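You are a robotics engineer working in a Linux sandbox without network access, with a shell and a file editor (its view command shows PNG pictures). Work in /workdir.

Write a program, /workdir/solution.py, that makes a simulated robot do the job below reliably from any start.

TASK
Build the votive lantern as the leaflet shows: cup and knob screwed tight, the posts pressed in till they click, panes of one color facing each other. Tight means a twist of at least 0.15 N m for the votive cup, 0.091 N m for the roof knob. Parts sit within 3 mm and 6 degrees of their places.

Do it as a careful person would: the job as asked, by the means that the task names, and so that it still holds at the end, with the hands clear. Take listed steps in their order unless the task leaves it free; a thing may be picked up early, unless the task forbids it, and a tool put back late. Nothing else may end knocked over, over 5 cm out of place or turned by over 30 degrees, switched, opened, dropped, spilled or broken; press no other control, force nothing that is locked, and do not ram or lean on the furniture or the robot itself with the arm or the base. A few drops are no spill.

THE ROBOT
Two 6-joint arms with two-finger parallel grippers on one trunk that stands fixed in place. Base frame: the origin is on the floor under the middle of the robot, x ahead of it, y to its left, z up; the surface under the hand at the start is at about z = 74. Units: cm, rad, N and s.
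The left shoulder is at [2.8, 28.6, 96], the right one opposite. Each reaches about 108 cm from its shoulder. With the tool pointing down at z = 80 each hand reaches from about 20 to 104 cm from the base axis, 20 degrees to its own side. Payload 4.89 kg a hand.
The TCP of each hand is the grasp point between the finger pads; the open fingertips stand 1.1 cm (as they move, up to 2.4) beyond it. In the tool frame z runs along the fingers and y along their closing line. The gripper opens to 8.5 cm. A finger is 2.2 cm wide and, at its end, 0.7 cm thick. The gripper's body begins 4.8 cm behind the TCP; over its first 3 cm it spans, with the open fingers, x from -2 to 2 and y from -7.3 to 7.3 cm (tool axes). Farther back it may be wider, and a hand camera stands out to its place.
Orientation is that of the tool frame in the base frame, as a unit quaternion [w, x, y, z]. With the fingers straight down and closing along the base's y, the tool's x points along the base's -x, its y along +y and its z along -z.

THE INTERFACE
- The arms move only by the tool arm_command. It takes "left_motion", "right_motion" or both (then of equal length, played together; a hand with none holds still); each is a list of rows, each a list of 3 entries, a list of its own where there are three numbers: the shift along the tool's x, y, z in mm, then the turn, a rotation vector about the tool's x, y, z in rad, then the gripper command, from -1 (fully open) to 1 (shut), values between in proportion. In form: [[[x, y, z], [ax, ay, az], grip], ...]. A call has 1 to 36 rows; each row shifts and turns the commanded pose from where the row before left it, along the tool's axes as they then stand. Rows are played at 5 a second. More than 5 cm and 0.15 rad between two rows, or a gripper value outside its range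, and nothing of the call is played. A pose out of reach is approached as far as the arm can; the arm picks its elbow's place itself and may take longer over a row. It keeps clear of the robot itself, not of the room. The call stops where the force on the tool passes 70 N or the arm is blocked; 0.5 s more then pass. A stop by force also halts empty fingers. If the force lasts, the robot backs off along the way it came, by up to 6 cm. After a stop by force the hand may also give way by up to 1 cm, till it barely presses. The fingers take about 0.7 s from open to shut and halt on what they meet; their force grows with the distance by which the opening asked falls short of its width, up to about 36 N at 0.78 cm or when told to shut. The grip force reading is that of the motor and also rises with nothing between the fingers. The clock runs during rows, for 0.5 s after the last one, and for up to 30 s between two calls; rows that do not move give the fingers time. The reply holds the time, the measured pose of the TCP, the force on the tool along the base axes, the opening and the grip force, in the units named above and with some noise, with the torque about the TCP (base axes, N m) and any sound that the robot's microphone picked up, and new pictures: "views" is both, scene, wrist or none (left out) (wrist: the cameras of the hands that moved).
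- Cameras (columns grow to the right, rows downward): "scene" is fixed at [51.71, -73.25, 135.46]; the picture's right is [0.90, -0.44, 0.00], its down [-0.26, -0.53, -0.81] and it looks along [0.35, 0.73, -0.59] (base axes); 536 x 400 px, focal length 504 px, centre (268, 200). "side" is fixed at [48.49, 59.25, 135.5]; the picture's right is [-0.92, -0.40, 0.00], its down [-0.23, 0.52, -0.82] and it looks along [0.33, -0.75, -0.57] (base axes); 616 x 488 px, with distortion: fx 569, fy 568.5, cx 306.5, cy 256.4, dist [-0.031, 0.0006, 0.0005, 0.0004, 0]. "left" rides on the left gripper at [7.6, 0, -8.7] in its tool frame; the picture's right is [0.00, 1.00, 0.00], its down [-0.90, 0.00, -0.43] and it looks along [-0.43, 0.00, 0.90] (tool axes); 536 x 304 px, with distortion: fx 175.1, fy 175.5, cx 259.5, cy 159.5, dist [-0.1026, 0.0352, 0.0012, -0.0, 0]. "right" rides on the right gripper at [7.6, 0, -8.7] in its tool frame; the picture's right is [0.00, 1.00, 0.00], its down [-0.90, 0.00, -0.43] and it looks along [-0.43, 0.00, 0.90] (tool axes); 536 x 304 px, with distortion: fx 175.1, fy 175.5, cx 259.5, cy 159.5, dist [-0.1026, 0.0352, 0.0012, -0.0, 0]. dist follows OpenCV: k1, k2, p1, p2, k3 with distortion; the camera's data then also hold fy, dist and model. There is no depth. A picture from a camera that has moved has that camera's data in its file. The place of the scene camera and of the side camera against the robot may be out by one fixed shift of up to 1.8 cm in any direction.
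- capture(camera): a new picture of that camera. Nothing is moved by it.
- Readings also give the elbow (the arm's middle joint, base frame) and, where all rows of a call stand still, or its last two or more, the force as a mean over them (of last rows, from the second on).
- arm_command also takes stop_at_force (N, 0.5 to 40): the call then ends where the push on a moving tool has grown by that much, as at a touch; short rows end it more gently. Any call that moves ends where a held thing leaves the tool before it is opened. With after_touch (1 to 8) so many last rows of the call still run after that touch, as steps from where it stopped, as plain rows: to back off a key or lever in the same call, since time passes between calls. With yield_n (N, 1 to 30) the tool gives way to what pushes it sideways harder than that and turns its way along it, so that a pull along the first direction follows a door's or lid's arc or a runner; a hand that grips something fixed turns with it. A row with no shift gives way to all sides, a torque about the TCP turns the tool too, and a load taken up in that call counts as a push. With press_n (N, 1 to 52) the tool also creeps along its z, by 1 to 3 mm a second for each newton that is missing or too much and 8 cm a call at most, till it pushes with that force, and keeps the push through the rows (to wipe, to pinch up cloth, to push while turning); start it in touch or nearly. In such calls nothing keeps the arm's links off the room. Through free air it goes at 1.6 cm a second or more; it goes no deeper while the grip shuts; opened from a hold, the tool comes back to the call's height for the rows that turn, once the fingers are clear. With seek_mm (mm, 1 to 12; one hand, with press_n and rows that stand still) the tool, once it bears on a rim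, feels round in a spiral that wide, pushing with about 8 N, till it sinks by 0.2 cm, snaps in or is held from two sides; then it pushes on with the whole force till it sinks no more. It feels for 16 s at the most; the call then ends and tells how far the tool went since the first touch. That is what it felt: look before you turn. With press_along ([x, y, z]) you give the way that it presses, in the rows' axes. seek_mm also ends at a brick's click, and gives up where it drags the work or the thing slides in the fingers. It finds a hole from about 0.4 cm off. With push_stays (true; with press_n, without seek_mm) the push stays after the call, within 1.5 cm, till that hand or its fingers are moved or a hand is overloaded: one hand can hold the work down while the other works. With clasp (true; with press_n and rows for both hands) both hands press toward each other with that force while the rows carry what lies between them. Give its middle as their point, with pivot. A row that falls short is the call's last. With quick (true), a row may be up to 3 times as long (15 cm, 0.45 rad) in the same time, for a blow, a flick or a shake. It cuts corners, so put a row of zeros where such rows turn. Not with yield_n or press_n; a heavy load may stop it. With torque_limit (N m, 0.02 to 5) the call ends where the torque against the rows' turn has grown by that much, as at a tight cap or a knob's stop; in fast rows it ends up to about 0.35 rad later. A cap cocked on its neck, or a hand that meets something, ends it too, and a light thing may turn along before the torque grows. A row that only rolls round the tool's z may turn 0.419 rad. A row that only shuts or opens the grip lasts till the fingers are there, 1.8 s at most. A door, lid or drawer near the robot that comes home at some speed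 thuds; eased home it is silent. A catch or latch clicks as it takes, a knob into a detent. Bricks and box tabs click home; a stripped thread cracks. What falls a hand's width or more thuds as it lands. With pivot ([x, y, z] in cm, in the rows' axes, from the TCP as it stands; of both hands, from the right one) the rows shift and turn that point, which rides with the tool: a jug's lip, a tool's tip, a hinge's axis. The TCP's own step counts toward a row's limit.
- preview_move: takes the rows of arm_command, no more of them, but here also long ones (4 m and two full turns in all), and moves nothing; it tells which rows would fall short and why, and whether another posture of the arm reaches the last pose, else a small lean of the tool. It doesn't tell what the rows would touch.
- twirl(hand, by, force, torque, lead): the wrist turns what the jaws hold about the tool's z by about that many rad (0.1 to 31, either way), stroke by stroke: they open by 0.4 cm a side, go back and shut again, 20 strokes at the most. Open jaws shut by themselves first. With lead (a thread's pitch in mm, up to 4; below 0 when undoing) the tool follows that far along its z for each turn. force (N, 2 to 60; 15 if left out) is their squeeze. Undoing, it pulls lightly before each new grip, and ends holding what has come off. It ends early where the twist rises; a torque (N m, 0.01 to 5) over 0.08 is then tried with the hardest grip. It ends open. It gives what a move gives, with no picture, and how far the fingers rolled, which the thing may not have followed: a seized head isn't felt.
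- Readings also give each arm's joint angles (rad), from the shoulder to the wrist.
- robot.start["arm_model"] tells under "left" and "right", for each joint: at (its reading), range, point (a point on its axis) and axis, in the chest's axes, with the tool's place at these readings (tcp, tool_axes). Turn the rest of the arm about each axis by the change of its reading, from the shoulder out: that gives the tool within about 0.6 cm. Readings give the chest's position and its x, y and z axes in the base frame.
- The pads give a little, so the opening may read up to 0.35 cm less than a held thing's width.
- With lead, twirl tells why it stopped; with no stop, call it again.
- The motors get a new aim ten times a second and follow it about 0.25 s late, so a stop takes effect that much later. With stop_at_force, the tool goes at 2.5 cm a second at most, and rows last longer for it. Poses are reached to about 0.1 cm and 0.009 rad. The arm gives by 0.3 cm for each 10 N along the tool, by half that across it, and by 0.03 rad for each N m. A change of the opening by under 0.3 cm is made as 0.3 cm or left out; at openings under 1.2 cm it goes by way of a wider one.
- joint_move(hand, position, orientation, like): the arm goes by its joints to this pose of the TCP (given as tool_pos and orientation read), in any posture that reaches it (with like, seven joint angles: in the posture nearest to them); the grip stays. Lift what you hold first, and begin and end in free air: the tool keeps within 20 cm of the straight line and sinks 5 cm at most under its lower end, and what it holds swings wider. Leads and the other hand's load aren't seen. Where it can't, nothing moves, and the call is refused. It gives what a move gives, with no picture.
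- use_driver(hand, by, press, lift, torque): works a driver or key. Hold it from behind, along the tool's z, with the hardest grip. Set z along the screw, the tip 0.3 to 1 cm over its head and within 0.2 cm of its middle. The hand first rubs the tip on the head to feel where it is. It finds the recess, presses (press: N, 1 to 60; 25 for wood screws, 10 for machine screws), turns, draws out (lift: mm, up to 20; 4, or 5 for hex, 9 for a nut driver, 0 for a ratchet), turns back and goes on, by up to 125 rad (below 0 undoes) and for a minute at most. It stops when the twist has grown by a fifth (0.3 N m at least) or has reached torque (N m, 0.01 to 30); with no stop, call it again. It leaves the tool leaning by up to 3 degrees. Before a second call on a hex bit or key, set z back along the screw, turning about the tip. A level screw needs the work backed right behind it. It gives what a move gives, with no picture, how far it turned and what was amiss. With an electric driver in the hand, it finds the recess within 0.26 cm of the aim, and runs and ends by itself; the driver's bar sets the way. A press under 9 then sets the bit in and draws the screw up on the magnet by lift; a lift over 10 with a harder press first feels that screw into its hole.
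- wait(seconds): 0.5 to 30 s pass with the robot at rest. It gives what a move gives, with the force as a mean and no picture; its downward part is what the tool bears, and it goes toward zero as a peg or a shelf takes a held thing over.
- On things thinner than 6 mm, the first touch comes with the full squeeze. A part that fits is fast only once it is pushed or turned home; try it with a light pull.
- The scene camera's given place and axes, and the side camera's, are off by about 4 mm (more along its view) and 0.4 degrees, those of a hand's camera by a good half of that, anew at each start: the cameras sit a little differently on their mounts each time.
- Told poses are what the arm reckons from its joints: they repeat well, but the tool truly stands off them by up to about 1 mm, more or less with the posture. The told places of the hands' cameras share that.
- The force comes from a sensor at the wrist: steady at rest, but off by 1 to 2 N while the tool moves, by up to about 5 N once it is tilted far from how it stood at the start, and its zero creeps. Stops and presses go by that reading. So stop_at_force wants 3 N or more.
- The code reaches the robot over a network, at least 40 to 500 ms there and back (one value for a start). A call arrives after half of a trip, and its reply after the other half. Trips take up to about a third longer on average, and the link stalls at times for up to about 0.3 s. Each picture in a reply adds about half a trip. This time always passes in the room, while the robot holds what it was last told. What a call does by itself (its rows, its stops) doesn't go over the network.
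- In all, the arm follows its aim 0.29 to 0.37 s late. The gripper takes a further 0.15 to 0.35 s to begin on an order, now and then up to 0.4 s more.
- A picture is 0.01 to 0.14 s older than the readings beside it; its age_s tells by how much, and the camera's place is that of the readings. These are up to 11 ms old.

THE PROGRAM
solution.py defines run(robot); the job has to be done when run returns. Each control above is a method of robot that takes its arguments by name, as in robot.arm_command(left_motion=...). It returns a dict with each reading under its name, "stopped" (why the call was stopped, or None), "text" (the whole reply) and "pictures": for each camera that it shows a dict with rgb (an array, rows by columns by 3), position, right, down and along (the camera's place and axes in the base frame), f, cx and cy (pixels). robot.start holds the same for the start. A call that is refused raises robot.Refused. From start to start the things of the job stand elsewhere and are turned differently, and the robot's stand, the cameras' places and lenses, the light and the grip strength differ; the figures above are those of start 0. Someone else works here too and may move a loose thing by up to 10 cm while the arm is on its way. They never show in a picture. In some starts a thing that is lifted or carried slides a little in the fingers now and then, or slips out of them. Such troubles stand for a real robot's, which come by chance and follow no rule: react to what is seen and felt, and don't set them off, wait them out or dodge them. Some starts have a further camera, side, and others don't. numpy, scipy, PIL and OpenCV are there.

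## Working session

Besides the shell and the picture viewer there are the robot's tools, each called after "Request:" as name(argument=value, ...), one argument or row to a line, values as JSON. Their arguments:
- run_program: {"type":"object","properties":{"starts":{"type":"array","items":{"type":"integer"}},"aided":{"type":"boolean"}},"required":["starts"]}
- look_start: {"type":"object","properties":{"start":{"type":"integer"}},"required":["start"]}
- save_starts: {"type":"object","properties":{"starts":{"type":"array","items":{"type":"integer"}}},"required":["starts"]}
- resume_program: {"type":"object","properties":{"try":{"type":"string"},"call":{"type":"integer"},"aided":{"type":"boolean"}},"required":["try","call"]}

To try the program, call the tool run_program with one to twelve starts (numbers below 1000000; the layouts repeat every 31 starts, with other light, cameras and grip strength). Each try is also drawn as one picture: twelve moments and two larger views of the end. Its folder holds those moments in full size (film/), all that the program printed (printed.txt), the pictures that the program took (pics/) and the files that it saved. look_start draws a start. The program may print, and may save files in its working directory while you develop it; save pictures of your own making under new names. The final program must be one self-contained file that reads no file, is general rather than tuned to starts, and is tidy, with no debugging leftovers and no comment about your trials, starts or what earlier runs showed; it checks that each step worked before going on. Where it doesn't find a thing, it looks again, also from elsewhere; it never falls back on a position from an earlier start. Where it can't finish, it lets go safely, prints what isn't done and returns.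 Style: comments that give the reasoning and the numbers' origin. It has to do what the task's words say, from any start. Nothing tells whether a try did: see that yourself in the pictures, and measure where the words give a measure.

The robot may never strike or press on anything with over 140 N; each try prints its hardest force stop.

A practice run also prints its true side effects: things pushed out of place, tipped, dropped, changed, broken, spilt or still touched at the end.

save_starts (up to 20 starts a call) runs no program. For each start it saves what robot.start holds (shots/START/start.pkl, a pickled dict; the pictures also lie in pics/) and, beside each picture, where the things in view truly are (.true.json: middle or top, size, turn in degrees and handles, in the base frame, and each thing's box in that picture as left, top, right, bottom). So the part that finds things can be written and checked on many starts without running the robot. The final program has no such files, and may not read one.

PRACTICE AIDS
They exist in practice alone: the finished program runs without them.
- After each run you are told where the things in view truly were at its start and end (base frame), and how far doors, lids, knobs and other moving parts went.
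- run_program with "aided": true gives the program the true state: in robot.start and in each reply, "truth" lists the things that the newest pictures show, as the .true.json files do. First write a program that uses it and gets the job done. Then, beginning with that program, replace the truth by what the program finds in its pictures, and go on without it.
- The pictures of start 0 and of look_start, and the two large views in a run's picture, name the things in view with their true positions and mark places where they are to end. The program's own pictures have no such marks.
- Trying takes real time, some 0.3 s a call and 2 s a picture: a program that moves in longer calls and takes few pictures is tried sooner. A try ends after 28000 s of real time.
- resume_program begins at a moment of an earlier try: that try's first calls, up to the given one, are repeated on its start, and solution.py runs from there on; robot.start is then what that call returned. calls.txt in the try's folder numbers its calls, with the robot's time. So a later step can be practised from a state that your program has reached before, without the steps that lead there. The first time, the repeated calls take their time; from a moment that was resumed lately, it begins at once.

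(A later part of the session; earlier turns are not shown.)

Request:
run_program(
  starts=[132,133,134,135,136,137,138,139,140,141],
  aided=false,
)

```text
start 132: the program ran to its end; ended at 990 s after 342 calls; force stops 0; side effects: none; picture: runs/040_start132/film.png
truly, at the start (base frame, cm): lantern base middle [66.7, 10.6, 76.0], turned -112.0 degrees; votive candle middle [83.0, -4.2, 76.1], turned 2.0 degrees; orange glass pane middle [81.0, -19.5, 79.3], turned -82.0 degrees; green glass pane middle [85.3, -18.9, 79.3], turned -82.0 degrees; orange glass pane middle [89.7, -18.2, 79.3], turned -82.0 degrees; green glass pane middle [94.0, -17.6, 79.3], turned -82.0 degrees; lantern top frame middle [91.9, 15.3, 74.6], turned -110.0 degrees; lantern roof middle [97.9, -1.5, 76.8], turned -83.0 degrees; votive cup middle [87.5, 37.9, 75.7], turned -97.0 degrees; lantern post middle [79.4, 27.8, 80.5], turned 3.0 degrees; lantern post middle [84.4, 28.1, 80.5], turned 3.0 degrees; lantern post middle [89.4, 28.3, 80.5], turned 3.0 degrees; lantern post middle [94.4, 28.6, 80.5], turned 3.0 degrees; roof knob middle [102.4, 32.5, 75.0], turned 95.0 degrees; lantern post holder middle [86.9, 28.2, 75.2], turned 3.0 degrees
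truly, at the end (base frame, cm): lantern base middle [66.7, 10.6, 76.0], turned -112.0 degrees; votive candle middle [66.7, 10.6, 80.8], turned -5.0 degrees; orange glass pane middle [62.7, 12.2, 81.7], turned -112.0 degrees; green glass pane middle [65.0, 6.6, 81.7], turned 158.0 degrees; orange glass pane middle [70.6, 8.9, 81.7], turned -112.0 degrees; green glass pane middle [68.3, 14.5, 81.7], turned 158.0 degrees; lantern top frame middle [66.7, 10.5, 87.3], turned -113.0 degrees; lantern roof middle [66.7, 10.6, 90.1], turned -112.0 degrees; votive cup middle [66.7, 10.6, 78.7], turned -80.0 degrees; lantern post middle [72.3, 12.9, 81.8], turned -22.0 degrees; lantern post middle [69.1, 5.0, 81.8], turned -22.0 degrees; lantern post middle [64.3, 16.2, 81.8], turned -22.0 degrees; lantern post middle [61.1, 8.2, 81.8], turned -22.0 degrees; roof knob middle [66.7, 10.6, 93.0], turned 95.0 degrees
The cup is tight: 0.21 N m.
Trouble: the green pane slipped out of the right hand.
Looking for the green pane.
The knob is tight: 0.14 N m.
The lantern is built.

start 133: the program ran to its end; ended at 3594 s after 1335 calls; force stops 1, the hardest at 71 N; side effects: none; picture: runs/040_start133/film.png
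truly, at the start (base frame, cm): lantern base middle [64.0, -23.1, 76.0], turned 90.0 degrees; votive candle middle [71.2, -7.1, 76.1], turned 138.0 degrees; orange glass pane middle [84.0, -28.3, 79.3], turned -102.0 degrees; green glass pane middle [88.3, -29.2, 79.3], turned -102.0 degrees; orange glass pane middle [92.6, -30.2, 79.3], turned -102.0 degrees; green glass pane middle [96.9, -31.1, 79.3], turned -102.0 degrees; lantern top frame middle [88.0, -9.9, 74.6], turned -59.0 degrees; lantern roof middle [66.6, 4.7, 76.8], turned 176.0 degrees; votive cup middle [65.7, 16.4, 75.7], turned 20.0 degrees; lantern post middle [78.1, 13.4, 80.5], turned 0.0 degrees; lantern post middle [83.1, 13.4, 80.5], turned 0.0 degrees; lantern post middle [88.1, 13.4, 80.5], turned 0.0 degrees; lantern post middle [93.1, 13.5, 80.5], turned 0.0 degrees; roof knob middle [83.7, 23.1, 75.0], turned -133.0 degrees; lantern post holder middle [85.6, 13.4, 75.2], turned 0.0 degrees
truly, at the end (base frame, cm): lantern base middle [63.9, -23.1, 76.0], turned 90.0 degrees; votive candle middle [63.9, -23.1, 80.8], turned 138.0 degrees; orange glass pane middle [64.0, -18.9, 81.7], turned 180.0 degrees; green glass pane middle [59.6, -23.1, 81.7], turned -90.0 degrees; orange glass pane middle [63.9, -27.5, 81.7], turned 180.0 degrees; green glass pane middle [68.2, -23.2, 81.7], turned -90.0 degrees; lantern top frame middle [63.8, -23.1, 87.3], turned -90.0 degrees; lantern roof middle [83.5, 21.4, 77.5], turned 169.0 degrees; votive cup middle [63.9, -23.1, 78.7], turned 32.0 degrees; lantern post middle [68.2, -18.9, 81.8], turned 0.0 degrees; lantern post middle [68.2, -27.5, 81.8], turned 0.0 degrees; lantern post middle [59.6, -18.8, 81.8], turned 0.0 degrees; lantern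 post middle [59.6, -27.4, 81.8], turned 0.0 degrees; roof knob middle [83.5, 22.1, 81.0], turned -143.0 degrees
The cup is tight: 0.21 N m.
The knob stopped 0.3 cm over its seat; trying again.
The knob stopped 0.8 cm over its seat; trying again.
Trouble: the knob could not be lined up with its place.
Looking for the knob.
Trouble: the knob was not found.
Looking for the knob.
Trouble: the knob was not found.
Looking for the knob.
Trouble: the knob was not found.
Looking for the knob.
Trouble: the knob was not found.
Looking for the knob.
Trouble: the knob was not found.
Looking for the knob.
Trouble: the knob was not found.
Looking for the knob.
Trouble: the knob was not found.
Looking for the knob.
Trouble: the knob was not found.
Looking for the knob.
Trouble: the knob was not found.
Looking for the knob.
Trouble: the knob was not found.
Looking for the knob.
Trouble: the knob was not found.
Looking for the knob.
Trouble: the knob was not found.
Stopped: the knob could not be put in its place. Not done: the knob.

start 134: the program ran to its end; ended at 1361 s after 503 calls; force stops 0; side effects: none; picture: runs/040_start134/film.png
truly, at the start (base frame, cm): lantern base middle [81.6, -3.4, 76.0], turned -91.0 degrees; votive candle middle [80.0, 12.2, 76.1], turned 145.0 degrees; orange glass pane middle [69.7, -22.6, 79.3], turned -89.0 degrees; green glass pane middle [74.1, -22.5, 79.3], turned -89.0 degrees; orange glass pane middle [78.5, -22.4, 79.3], turned -89.0 degrees; green glass pane middle [82.9, -22.3, 79.3], turned -89.0 degrees; lantern top frame middle [97.4, 5.3, 74.6], turned -95.0 degrees; lantern roof middle [96.2, -9.5, 76.8], turned -100.0 degrees; votive cup middle [69.1, -10.5, 75.7], turned 169.0 degrees; lantern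 post middle [79.7, 19.9, 80.5], turned 2.0 degrees; lantern post middle [84.7, 20.1, 80.5], turned 2.0 degrees; lantern post middle [89.7, 20.3, 80.5], turned 2.0 degrees; lantern post middle [94.7, 20.5, 80.5], turned 2.0 degrees; roof knob middle [69.8, 10.0, 75.0], turned 105.0 degrees; glass pane holder middle [76.3, -22.5, 75.1], turned -89.0 degrees
truly, at the end (base frame, cm): lantern base middle [81.6, -3.3, 76.0], turned -91.0 degrees; votive candle middle [81.6, -3.3, 80.8], turned 144.0 degrees; orange glass pane middle [81.7, 1.1, 81.7], turned 179.0 degrees; green glass pane middle [77.3, -3.2, 81.7], turned -91.0 degrees; orange glass pane middle [81.5, -7.6, 81.7], turned 179.0 degrees; green glass pane middle [85.9, -3.4, 81.7], turned -91.0 degrees; lantern top frame middle [81.5, -3.2, 87.3], turned -91.0 degrees; lantern roof middle [81.5, -3.1, 90.1], turned -91.0 degrees; votive cup middle [81.6, -3.3, 78.7], turned 179.0 degrees; lantern post middle [86.0, 0.9, 81.8], turned -1.0 degrees; lantern post middle [85.8, -7.7, 81.8], turned -1.0 degrees; lantern post middle [77.4, 1.1, 81.8], turned -1.0 degrees; lantern post middle [77.2, -7.5, 81.8], turned -1.0 degrees; roof knob middle [81.5, -3.1, 93.0], turned 129.0 degrees
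The cup is tight: 0.21 N m.
The post stopped 1.1 cm over its seat; trying again.
Trouble: the roof slipped out of the right hand.
Looking for the roof.
Trouble: the knob slipped out of the right hand.
Looking for the knob.
Trouble: the knob slipped out of the left hand.
Looking for the knob.
Trouble: the knob slipped out of the left hand.
Looking for the knob.
The knob is tight: 0.13 N m.
The lantern is built.

start 135: the program ran to its end; ended at 1049 s after 387 calls; force stops 0; side effects: none; picture: runs/040_start135/film.png
truly, at the start (base frame, cm): lantern base middle [60.4, -17.4, 76.0], turned -23.0 degrees; votive candle middle [98.1, -38.5, 76.1], turned -127.0 degrees; orange glass pane middle [74.0, -36.2, 79.3], turned -94.0 degrees; green glass pane middle [78.4, -36.5, 79.3], turned -94.0 degrees; orange glass pane middle [82.8, -36.9, 79.3], turned -94.0 degrees; green glass pane middle [87.2, -37.2, 79.3], turned -94.0 degrees; lantern top frame middle [94.2, -6.3, 74.6], turned -82.0 degrees; lantern roof middle [93.5, -23.2, 76.8], turned 87.0 degrees; votive cup middle [73.5, -24.5, 75.7], turned 127.0 degrees; lantern post middle [66.2, 3.6, 80.5], turned 6.0 degrees; lantern post middle [71.2, 4.1, 80.5], turned 6.0 degrees; lantern post middle [76.2, 4.7, 80.5], turned 6.0 degrees; lantern post middle [81.1, 5.2, 80.5], turned 6.0 degrees; roof knob middle [89.1, 12.5, 75.0], turned -164.0 degrees; lantern post holder middle [73.7, 4.4, 75.2], turned 6.0 degrees; glass pane holder middle [80.6, -36.7, 75.1], turned -94.0 degrees
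truly, at the end (base frame, cm): lantern base middle [60.4, -17.2, 76.0], turned -23.0 degrees; votive candle middle [60.3, -17.2, 80.8], turned -135.0 degrees; orange glass pane middle [56.5, -15.5, 81.7], turned -113.0 degrees; green glass pane middle [58.7, -21.2, 81.7], turned -23.0 degrees; orange glass pane middle [64.3, -18.9, 81.7], turned -114.0 degrees; green glass pane middle [62.1, -13.3, 81.7], turned -23.0 degrees; lantern top frame middle [60.4, -17.2, 87.3], turned -113.0 degrees; lantern roof middle [60.4, -17.2, 90.1], turned 68.0 degrees; votive cup middle [60.4, -17.2, 78.7], turned 145.0 degrees; lantern post middle [66.0, -15.0, 81.8], turned -23.0 degrees; lantern post middle [62.6, -22.9, 81.8], turned -23.0 degrees; lantern post middle [58.1, -11.6, 81.8], turned -23.0 degrees; lantern post middle [54.7, -19.5, 81.8], turned -23.0 degrees; roof knob middle [60.4, -17.2, 93.0], turned -154.0 degrees
The cup is tight: 0.22 N m.
The post stopped 1.1 cm over its seat; trying again.
The post stopped 1.1 cm over its seat; trying again.
Looking for the roof.
The knob is tight: 0.13 N m.
The lantern is built.

start 136: the program ran to its end; ended at 1010 s after 320 calls; force stops 0; side effects: none; picture: runs/040_start136/film.png
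truly, at the start (base frame, cm): lantern base middle [75.3, -2.5, 76.0], turned 112.0 degrees; votive candle middle [60.5, -14.3, 76.1], turned -59.0 degrees; orange glass pane middle [83.1, -33.1, 79.3], turned -87.0 degrees; green glass pane middle [87.4, -32.8, 79.3], turned -87.0 degrees; orange glass pane middle [91.8, -32.5, 79.3], turned -87.0 degrees; green glass pane middle [96.2, -32.3, 79.3], turned -87.0 degrees; lantern top frame middle [91.0, -0.2, 74.6], turned -91.0 degrees; lantern roof middle [92.9, -18.8, 76.8], turned -100.0 degrees; votive cup middle [97.2, 19.7, 75.7], turned 69.0 degrees; lantern post middle [71.0, 12.2, 80.5], turned -5.0 degrees; lantern post middle [76.0, 11.8, 80.5], turned -5.0 degrees; lantern post middle [81.0, 11.4, 80.5], turned -5.0 degrees; lantern post middle [85.9, 11.0, 80.5], turned -5.0 degrees; roof knob middle [78.7, 24.3, 75.0], turned 0.0 degrees; glass pane holder middle [89.6, -32.7, 75.1], turned -87.0 degrees; lantern post holder middle [78.5, 11.6, 75.2], turned -5.0 degrees
truly, at the end (base frame, cm): lantern base middle [75.3, -2.5, 76.0], turned 112.0 degrees; votive candle middle [75.3, -2.5, 80.8], turned -53.0 degrees; orange glass pane middle [73.8, 1.5, 81.7], turned 22.0 degrees; green glass pane middle [71.4, -4.0, 81.7], turned -68.0 degrees; orange glass pane middle [77.0, -6.5, 81.7], turned 22.0 degrees; green glass pane middle [79.4, -0.9, 81.7], turned -68.0 degrees; lantern top frame middle [75.3, -2.5, 87.3], turned -158.0 degrees; lantern roof middle [75.3, -2.6, 90.1], turned -67.0 degrees; votive cup middle [75.3, -2.5, 78.7], turned 85.0 degrees; lantern post middle [80.9, -4.9, 81.8], turned 22.0 degrees; lantern post middle [77.7, 3.1, 81.8], turned 22.0 degrees; lantern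 post middle [73.0, -8.1, 81.8], turned 22.0 degrees; lantern post middle [69.8, -0.1, 81.8], turned 22.0 degrees; roof knob middle [75.3, -2.6, 93.0], turned 15.0 degrees
The cup is tight: 0.21 N m.
The green pane stopped 9.7 cm over its seat; trying again.
The knob is tight: 0.13 N m.
The lantern is built.

start 137: the program ran to its end; ended at 1031 s after 371 calls; force stops 0; side effects: none; picture: runs/040_start137/film.png
truly, at the start (base frame, cm): lantern base middle [78.8, 3.6, 76.0], turned -102.0 degrees; votive candle middle [73.5, -18.0, 76.1], turned 111.0 degrees; orange glass pane middle [85.9, -20.5, 79.3], turned -106.0 degrees; green glass pane middle [90.1, -21.7, 79.3], turned -106.0 degrees; orange glass pane middle [94.3, -22.9, 79.3], turned -106.0 degrees; green glass pane middle [98.6, -24.1, 79.3], turned -106.0 degrees; lantern top frame middle [98.8, 12.2, 74.6], turned -99.0 degrees; lantern roof middle [95.1, -5.2, 76.8], turned -112.0 degrees; votive cup middle [96.0, 31.2, 75.7], turned -175.0 degrees; lantern post middle [71.1, 24.3, 80.5], turned 11.0 degrees; lantern post middle [76.1, 25.2, 80.5], turned 11.0 degrees; lantern post middle [81.0, 26.1, 80.5], turned 11.0 degrees; lantern post middle [85.9, 27.0, 80.5], turned 11.0 degrees; roof knob middle [74.8, 17.5, 75.0], turned 100.0 degrees; lantern post holder middle [78.5, 25.7, 75.2], turned 11.0 degrees
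truly, at the end (base frame, cm): lantern base middle [78.8, 3.6, 76.0], turned -102.0 degrees; votive candle middle [78.8, 3.6, 80.8], turned 114.0 degrees; orange glass pane middle [74.7, 4.6, 81.7], turned -102.0 degrees; green glass pane middle [77.9, -0.5, 81.7], turned 168.0 degrees; orange glass pane middle [83.1, 2.7, 81.7], turned -102.0 degrees; green glass pane middle [79.8, 7.8, 81.7], turned 168.0 degrees; lantern top frame middle [78.8, 3.7, 87.3], turned -102.0 degrees; lantern roof middle [78.8, 3.8, 90.1], turned -102.0 degrees; votive cup middle [78.8, 3.6, 78.7], turned -162.0 degrees; lantern post middle [84.0, 6.9, 81.8], turned -12.0 degrees; lantern post middle [82.1, -1.5, 81.8], turned -12.0 degrees; lantern post middle [75.5, 8.8, 81.8], turned -12.0 degrees; lantern post middle [73.7, 0.4, 81.8], turned -12.0 degrees; roof knob middle [78.8, 3.8, 93.0], turned 109.0 degrees
The cup is tight: 0.21 N m.
The post stopped 3.6 cm over its seat; trying again.
The knob is tight: 0.15 N m.
The lantern is built.

start 138: the program ran to its end; ended at 1275 s after 513 calls; force stops 0; side effects: none; picture: runs/040_start138/film.png
truly, at the start (base frame, cm): lantern base middle [76.4, -7.0, 76.0], turned -68.0 degrees; votive candle middle [97.1, -29.4, 76.1], turned -75.0 degrees; orange glass pane middle [74.2, -27.9, 79.3], turned -109.0 degrees; green glass pane middle [78.4, -29.3, 79.3], turned -109.0 degrees; orange glass pane middle [82.5, -30.7, 79.3], turned -109.0 degrees; green glass pane middle [86.7, -32.1, 79.3], turned -109.0 degrees; lantern top frame middle [92.2, 5.2, 74.6], turned -169.0 degrees; lantern roof middle [93.8, -12.0, 76.8], turned -89.0 degrees; votive cup middle [60.1, -4.5, 75.7], turned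 116.0 degrees; lantern post middle [73.8, 20.8, 80.5], turned 9.0 degrees; lantern post middle [78.7, 21.6, 80.5], turned 9.0 degrees; lantern post middle [83.7, 22.4, 80.5], turned 9.0 degrees; lantern post middle [88.6, 23.1, 80.5], turned 9.0 degrees; roof knob middle [70.8, 7.7, 75.0], turned -2.0 degrees; glass pane holder middle [80.5, -30.0, 75.1], turned -109.0 degrees; lantern post holder middle [81.2, 22.0, 75.2], turned 9.0 degrees
truly, at the end (base frame, cm): lantern base middle [76.5, -6.9, 76.0], turned -68.0 degrees; votive candle middle [76.5, -6.9, 80.8], turned -68.0 degrees; orange glass pane middle [74.8, -2.9, 81.7], turned -158.0 degrees; green glass pane middle [72.5, -8.5, 81.7], turned -68.0 degrees; orange glass pane middle [78.1, -10.9, 81.7], turned -158.0 degrees; green glass pane middle [80.5, -5.3, 81.7], turned -68.0 degrees; lantern top frame middle [76.5, -6.9, 87.3], turned -159.0 degrees; lantern roof middle [76.5, -6.8, 90.1], turned -69.0 degrees; votive cup middle [76.5, -6.9, 78.7], turned 135.0 degrees; lantern post middle [82.1, -9.2, 81.8], turned -68.0 degrees; lantern post middle [78.8, -1.3, 81.8], turned 22.0 degrees; lantern post middle [74.1, -12.5, 81.8], turned -68.0 degrees; lantern post middle [70.9, -4.5, 81.8], turned 22.0 degrees; roof knob middle [76.5, -6.8, 93.0], turned -46.0 degrees
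The cup is tight: 0.20 N m.
Trouble: the post slipped out of the left hand.
Looking for the post.
Trouble: the post slipped out of the left hand.
Looking for the post.
Looking for the knob.
Trouble: the knob slipped out of the left hand.
Looking for the knob.
The knob is tight: 0.15 N m.
The lantern is built.

start 139: the program ran to its end; ended at 1012 s after 390 calls; force stops 0; side effects: none; picture: runs/040_start139/film.png
truly, at the start (base frame, cm): lantern base middle [75.4, -5.0, 76.0], turned 108.0 degrees; votive candle middle [57.1, -9.3, 76.1], turned -78.0 degrees; orange glass pane middle [68.3, -27.7, 79.3], turned -94.0 degrees; green glass pane middle [72.7, -28.0, 79.3], turned -94.0 degrees; orange glass pane middle [77.1, -28.3, 79.3], turned -94.0 degrees; green glass pane middle [81.5, -28.6, 79.3], turned -94.0 degrees; lantern top frame middle [91.5, 2.6, 74.6], turned -7.0 degrees; lantern roof middle [93.3, -13.7, 76.8], turned -80.0 degrees; votive cup middle [73.7, 9.3, 75.7], turned -59.0 degrees; lantern post middle [76.5, 18.4, 80.5], turned 0.0 degrees; lantern post middle [81.5, 18.4, 80.5], turned 0.0 degrees; lantern post middle [86.5, 18.4, 80.5], turned 0.0 degrees; lantern post middle [91.5, 18.4, 80.5], turned 0.0 degrees; roof knob middle [59.2, 4.6, 75.0], turned -179.0 degrees; lantern post holder middle [84.0, 18.4, 75.2], turned 0.0 degrees; glass pane holder middle [74.9, -28.2, 75.1], turned -94.0 degrees
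truly, at the end (base frame, cm): lantern base middle [75.4, -5.0, 76.0], turned 107.0 degrees; votive candle middle [75.4, -5.0, 80.8], turned -75.0 degrees; orange glass pane middle [74.2, -0.9, 81.7], turned -163.0 degrees; green glass pane middle [71.4, -6.3, 81.7], turned -73.0 degrees; orange glass pane middle [76.7, -9.1, 81.7], turned -163.0 degrees; green glass pane middle [79.6, -3.8, 81.7], turned -73.0 degrees; lantern top frame middle [75.4, -5.1, 87.3], turned 17.0 degrees; lantern roof middle [75.5, -5.1, 90.1], turned -73.0 degrees; votive cup middle [75.4, -5.0, 78.7], turned -46.0 degrees; lantern post middle [80.8, -7.9, 81.8], turned 17.0 degrees; lantern post middle [78.3, 0.4, 81.8], turned 17.0 degrees; lantern post middle [72.6, -10.4, 81.8], turned 17.0 degrees; lantern post middle [70.1, -2.1, 81.8], turned 17.0 degrees; roof knob middle [75.5, -5.1, 93.0], turned -170.0 degrees
The cup is tight: 0.21 N m.
The post stopped 1.0 cm over its seat; trying again.
The post stopped 1.1 cm over its seat; trying again.
The knob stopped 0.4 cm over its seat; trying again.
The knob is tight: 0.14 N m.
The lantern is built.

start 140: the program ran to its end; ended at 1032 s after 392 calls; force stops 0; side effects: none; picture: runs/040_start140/film.png
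truly, at the start (base frame, cm): lantern base middle [68.9, 11.6, 76.0], turned 178.0 degrees; votive candle middle [89.6, -14.0, 76.1], turned 2.0 degrees; orange glass pane middle [68.4, -34.3, 79.3], turned -95.0 degrees; green glass pane middle [72.8, -34.7, 79.3], turned -95.0 degrees; orange glass pane middle [77.2, -35.1, 79.3], turned -95.0 degrees; green glass pane middle [81.6, -35.5, 79.3], turned -95.0 degrees; lantern top frame middle [96.7, -2.9, 74.6], turned 0.0 degrees; lantern roof middle [96.4, -30.5, 76.8], turned -116.0 degrees; votive cup middle [71.1, -12.3, 75.7], turned 145.0 degrees; lantern post middle [68.8, 0.1, 80.5], turned 1.0 degrees; lantern post middle [73.8, 0.1, 80.5], turned 1.0 degrees; lantern post middle [78.8, 0.2, 80.5], turned 1.0 degrees; lantern post middle [83.8, 0.2, 80.5], turned 1.0 degrees; roof knob middle [77.5, -21.5, 75.0], turned 90.0 degrees; glass pane holder middle [75.0, -34.9, 75.1], turned -95.0 degrees; lantern post holder middle [76.3, 0.2, 75.2], turned 1.0 degrees
truly, at the end (base frame, cm): lantern base middle [68.9, 11.7, 76.0], turned 177.0 degrees; votive candle middle [68.9, 11.7, 80.8], turned 0.0 degrees; orange glass pane middle [69.1, 16.0, 81.7], turned 177.0 degrees; green glass pane middle [64.7, 11.9, 81.7], turned -93.0 degrees; orange glass pane middle [68.7, 7.4, 81.7], turned 177.0 degrees; green glass pane middle [73.3, 11.5, 81.7], turned -93.0 degrees; lantern top frame middle [68.9, 11.8, 87.3], turned -3.0 degrees; lantern roof middle [68.8, 11.8, 90.1], turned -93.0 degrees; votive cup middle [68.9, 11.7, 78.7], turned 156.0 degrees; lantern post middle [73.4, 15.8, 81.8], turned -3.0 degrees; lantern post middle [73.0, 7.2, 81.8], turned -3.0 degrees; lantern post middle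 [64.9, 16.2, 81.8], turned -3.0 degrees; lantern post middle [64.4, 7.6, 81.8], turned -3.0 degrees; roof knob middle [68.8, 11.8, 93.0], turned 97.0 degrees
The cup is tight: 0.20 N m.
The post stopped 1.1 cm over its seat; trying again.
The knob is tight: 0.14 N m.
The lantern is built.

start 141: the program ran to its end; ended at 995 s after 400 calls; force stops 0; side effects: none; picture: runs/040_start141/film.png
truly, at the start (base frame, cm): lantern base middle [77.2, 4.5, 76.0], turned -89.0 degrees; votive candle middle [61.5, 3.7, 76.1], turned 84.0 degrees; orange glass pane middle [62.5, -14.3, 79.3], turned -127.0 degrees; green glass pane middle [66.0, -16.9, 79.3], turned -127.0 degrees; orange glass pane middle [69.6, -19.6, 79.3], turned -127.0 degrees; green glass pane middle [73.1, -22.2, 79.3], turned -127.0 degrees; lantern top frame middle [93.8, 6.5, 74.6], turned -68.0 degrees; lantern roof middle [93.6, -13.5, 76.8], turned -115.0 degrees; votive cup middle [79.6, 34.0, 75.7], turned -87.0 degrees; lantern post middle [74.6, 20.5, 80.5], turned 4.0 degrees; lantern post middle [79.6, 20.8, 80.5], turned 4.0 degrees; lantern post middle [84.6, 21.2, 80.5], turned 4.0 degrees; lantern post middle [89.5, 21.5, 80.5], turned 4.0 degrees; roof knob middle [82.3, -7.8, 75.0], turned 73.0 degrees; glass pane holder middle [67.8, -18.3, 75.1], turned -127.0 degrees; lantern post holder middle [82.1, 21.0, 75.2], turned 4.0 degrees
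truly, at the end (base frame, cm): lantern base middle [77.3, 4.5, 76.0], turned -88.0 degrees; votive candle middle [77.3, 4.5, 80.8], turned 86.0 degrees; orange glass pane middle [77.2, 8.7, 81.7], turned -178.0 degrees; green glass pane middle [73.0, 4.3, 81.7], turned -88.0 degrees; orange glass pane middle [77.5, 0.2, 81.7], turned -178.0 degrees; green glass pane middle [81.6, 4.7, 81.7], turned -88.0 degrees; lantern top frame middle [77.3, 4.5, 87.3], turned 2.0 degrees; lantern roof middle [77.2, 4.6, 90.1], turned -88.0 degrees; votive cup middle [77.3, 4.5, 78.7], turned -76.0 degrees; lantern post middle [81.8, 0.3, 81.8], turned 2.0 degrees; lantern post middle [81.5, 8.9, 81.8], turned 2.0 degrees; lantern post middle [73.2, 0.0, 81.8], turned 2.0 degrees; lantern post middle [72.9, 8.6, 81.8], turned 2.0 degrees; roof knob middle [77.2, 4.6, 93.0], turned 82.0 degrees
The cup is tight: 0.22 N m.
The orange pane stopped 9.8 cm over its seat; trying again.
The knob is tight: 0.13 N m.
The lantern is built.
```

```bash
cd /workdir; md5sum solution.py; wc -l solution.py dev/src/*; cat runs/040_start133/printed.txt | tail -60; ls runs/040_start133 runs/040_start133/pics | head -150
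```

```text
a509b4322bbe4f0486ed98b5a80169f0  solution.py
  1915 solution.py
    34 dev/src/00_head.py
    57 dev/src/10_geom.py
   205 dev/src/20_shapes.py
   368 dev/src/30_vision.py
   175 dev/src/40_arm.py
   101 dev/src/50_plan.py
   324 dev/src/60_scene.py
   474 dev/src/70_handle.py
   177 dev/src/80_job.py
  3830 total
The cup is tight: 0.21 N m.
The knob stopped 0.3 cm over its seat; trying again.
The knob stopped 0.8 cm over its seat; trying again.
Trouble: the knob could not be lined up with its place.
Looking for the knob.
Trouble: the knob was not found.
Looking for the knob.
Trouble: the knob was not found.
Looking for the knob.
Trouble: the knob was not found.
Looking for the knob.
Trouble: the knob was not found.
Looking for the knob.
Trouble: the knob was not found.
Looking for the knob.
Trouble: the knob was not found.
Looking for the knob.
Trouble: the knob was not found.
Looking for the knob.
Trouble: the knob was not found.
Looking for the knob.
Trouble: the knob was not found.
Looking for the knob.
Trouble: the knob was not found.
Looking for the knob.
Trouble: the knob was not found.
Looking for the knob.
Trouble: the knob was not found.
Stopped: the knob could not be put in its place. Not done: the knob.
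runs/040_start133:
calls.txt
film
film.png
pics
printed.txt
solution.py

runs/040_start133/pics:
000_left.json
000_left.png
000_right.json
000_right.png
000_scene.json
000_scene.png
000_side.json
000_side.png
003_left.json
003_left.png
006_left.json
006_left.png
009_left.json
009_left.png
011_left.json
011_left.png
015_right.json
015_right.png
018_right.json
018_right.png
020_right.json
020_right.png
023_right.json
023_right.png
026_right.json
026_right.png
028_right.json
028_right.png
031_right.json
031_right.png
036_left.json
036_left.png
038_left.json
038_left.png
041_left.json
041_left.png
044_left.json
044_left.png
053_left.json
053_left.png
061_left.json
061_left.png
064_left.json
064_left.png
094_left.json
094_left.png
1001_left.json
1001_left.png
1003_left.json
1003_left.png
1005_left.json
1005_left.png
1007_left.json
1007_left.png
1009_left.json
1009_left.png
1011_left.json
1011_left.png
1014_right.json
1014_right.png
1016_right.json
1016_right.png
1018_right.json
1018_right.png
1020_right.json
1020_right.png
1023_left.json
1023_left.png
1025_left.json
1025_left.png
1027_left.json
1027_left.png
102_left.json
102_left.png
1030_right.json
1030_right.png
1032_right.json
1032_right.png
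1034_right.json
1034_right.png
1036_right.json
1036_right.png
1038_right.json
1038_right.png
1040_right.json
1040_right.png
1042_right.json
1042_right.png
1045_left.json
1045_left.png
1048_left.json
1048_left.png
1050_left.json
1050_left.png
1052_left.json
1052_left.png
1055_right.json
1055_right.png
1057_right.json
1057_right.png
1059_right.json
1059_right.png
1061_right.json
1061_right.png
1063_right.json
1063_right.png
1065_right.json
1065_right.png
1069_left.json
1069_left.png
1071_left.json
1071_left.png
1073_left.json
1073_left.png
1075_left.json
1075_left.png
1077_left.json
1077_left.png
1079_left.json
1079_left.png
1081_left.json
1081_left.png
1083_left.json
1083_left.png
1085_left.json
1085_left.png
1087_left.json
1087_left.png
1089_left.json
1089_left.png
1091_left.json
1091_left.png
1093_left.json
1093_left.png
1095_left.json
1095_left.png
1099_right.json
1099_right.png
109_left.json
109_left.png
1101_right.json
```

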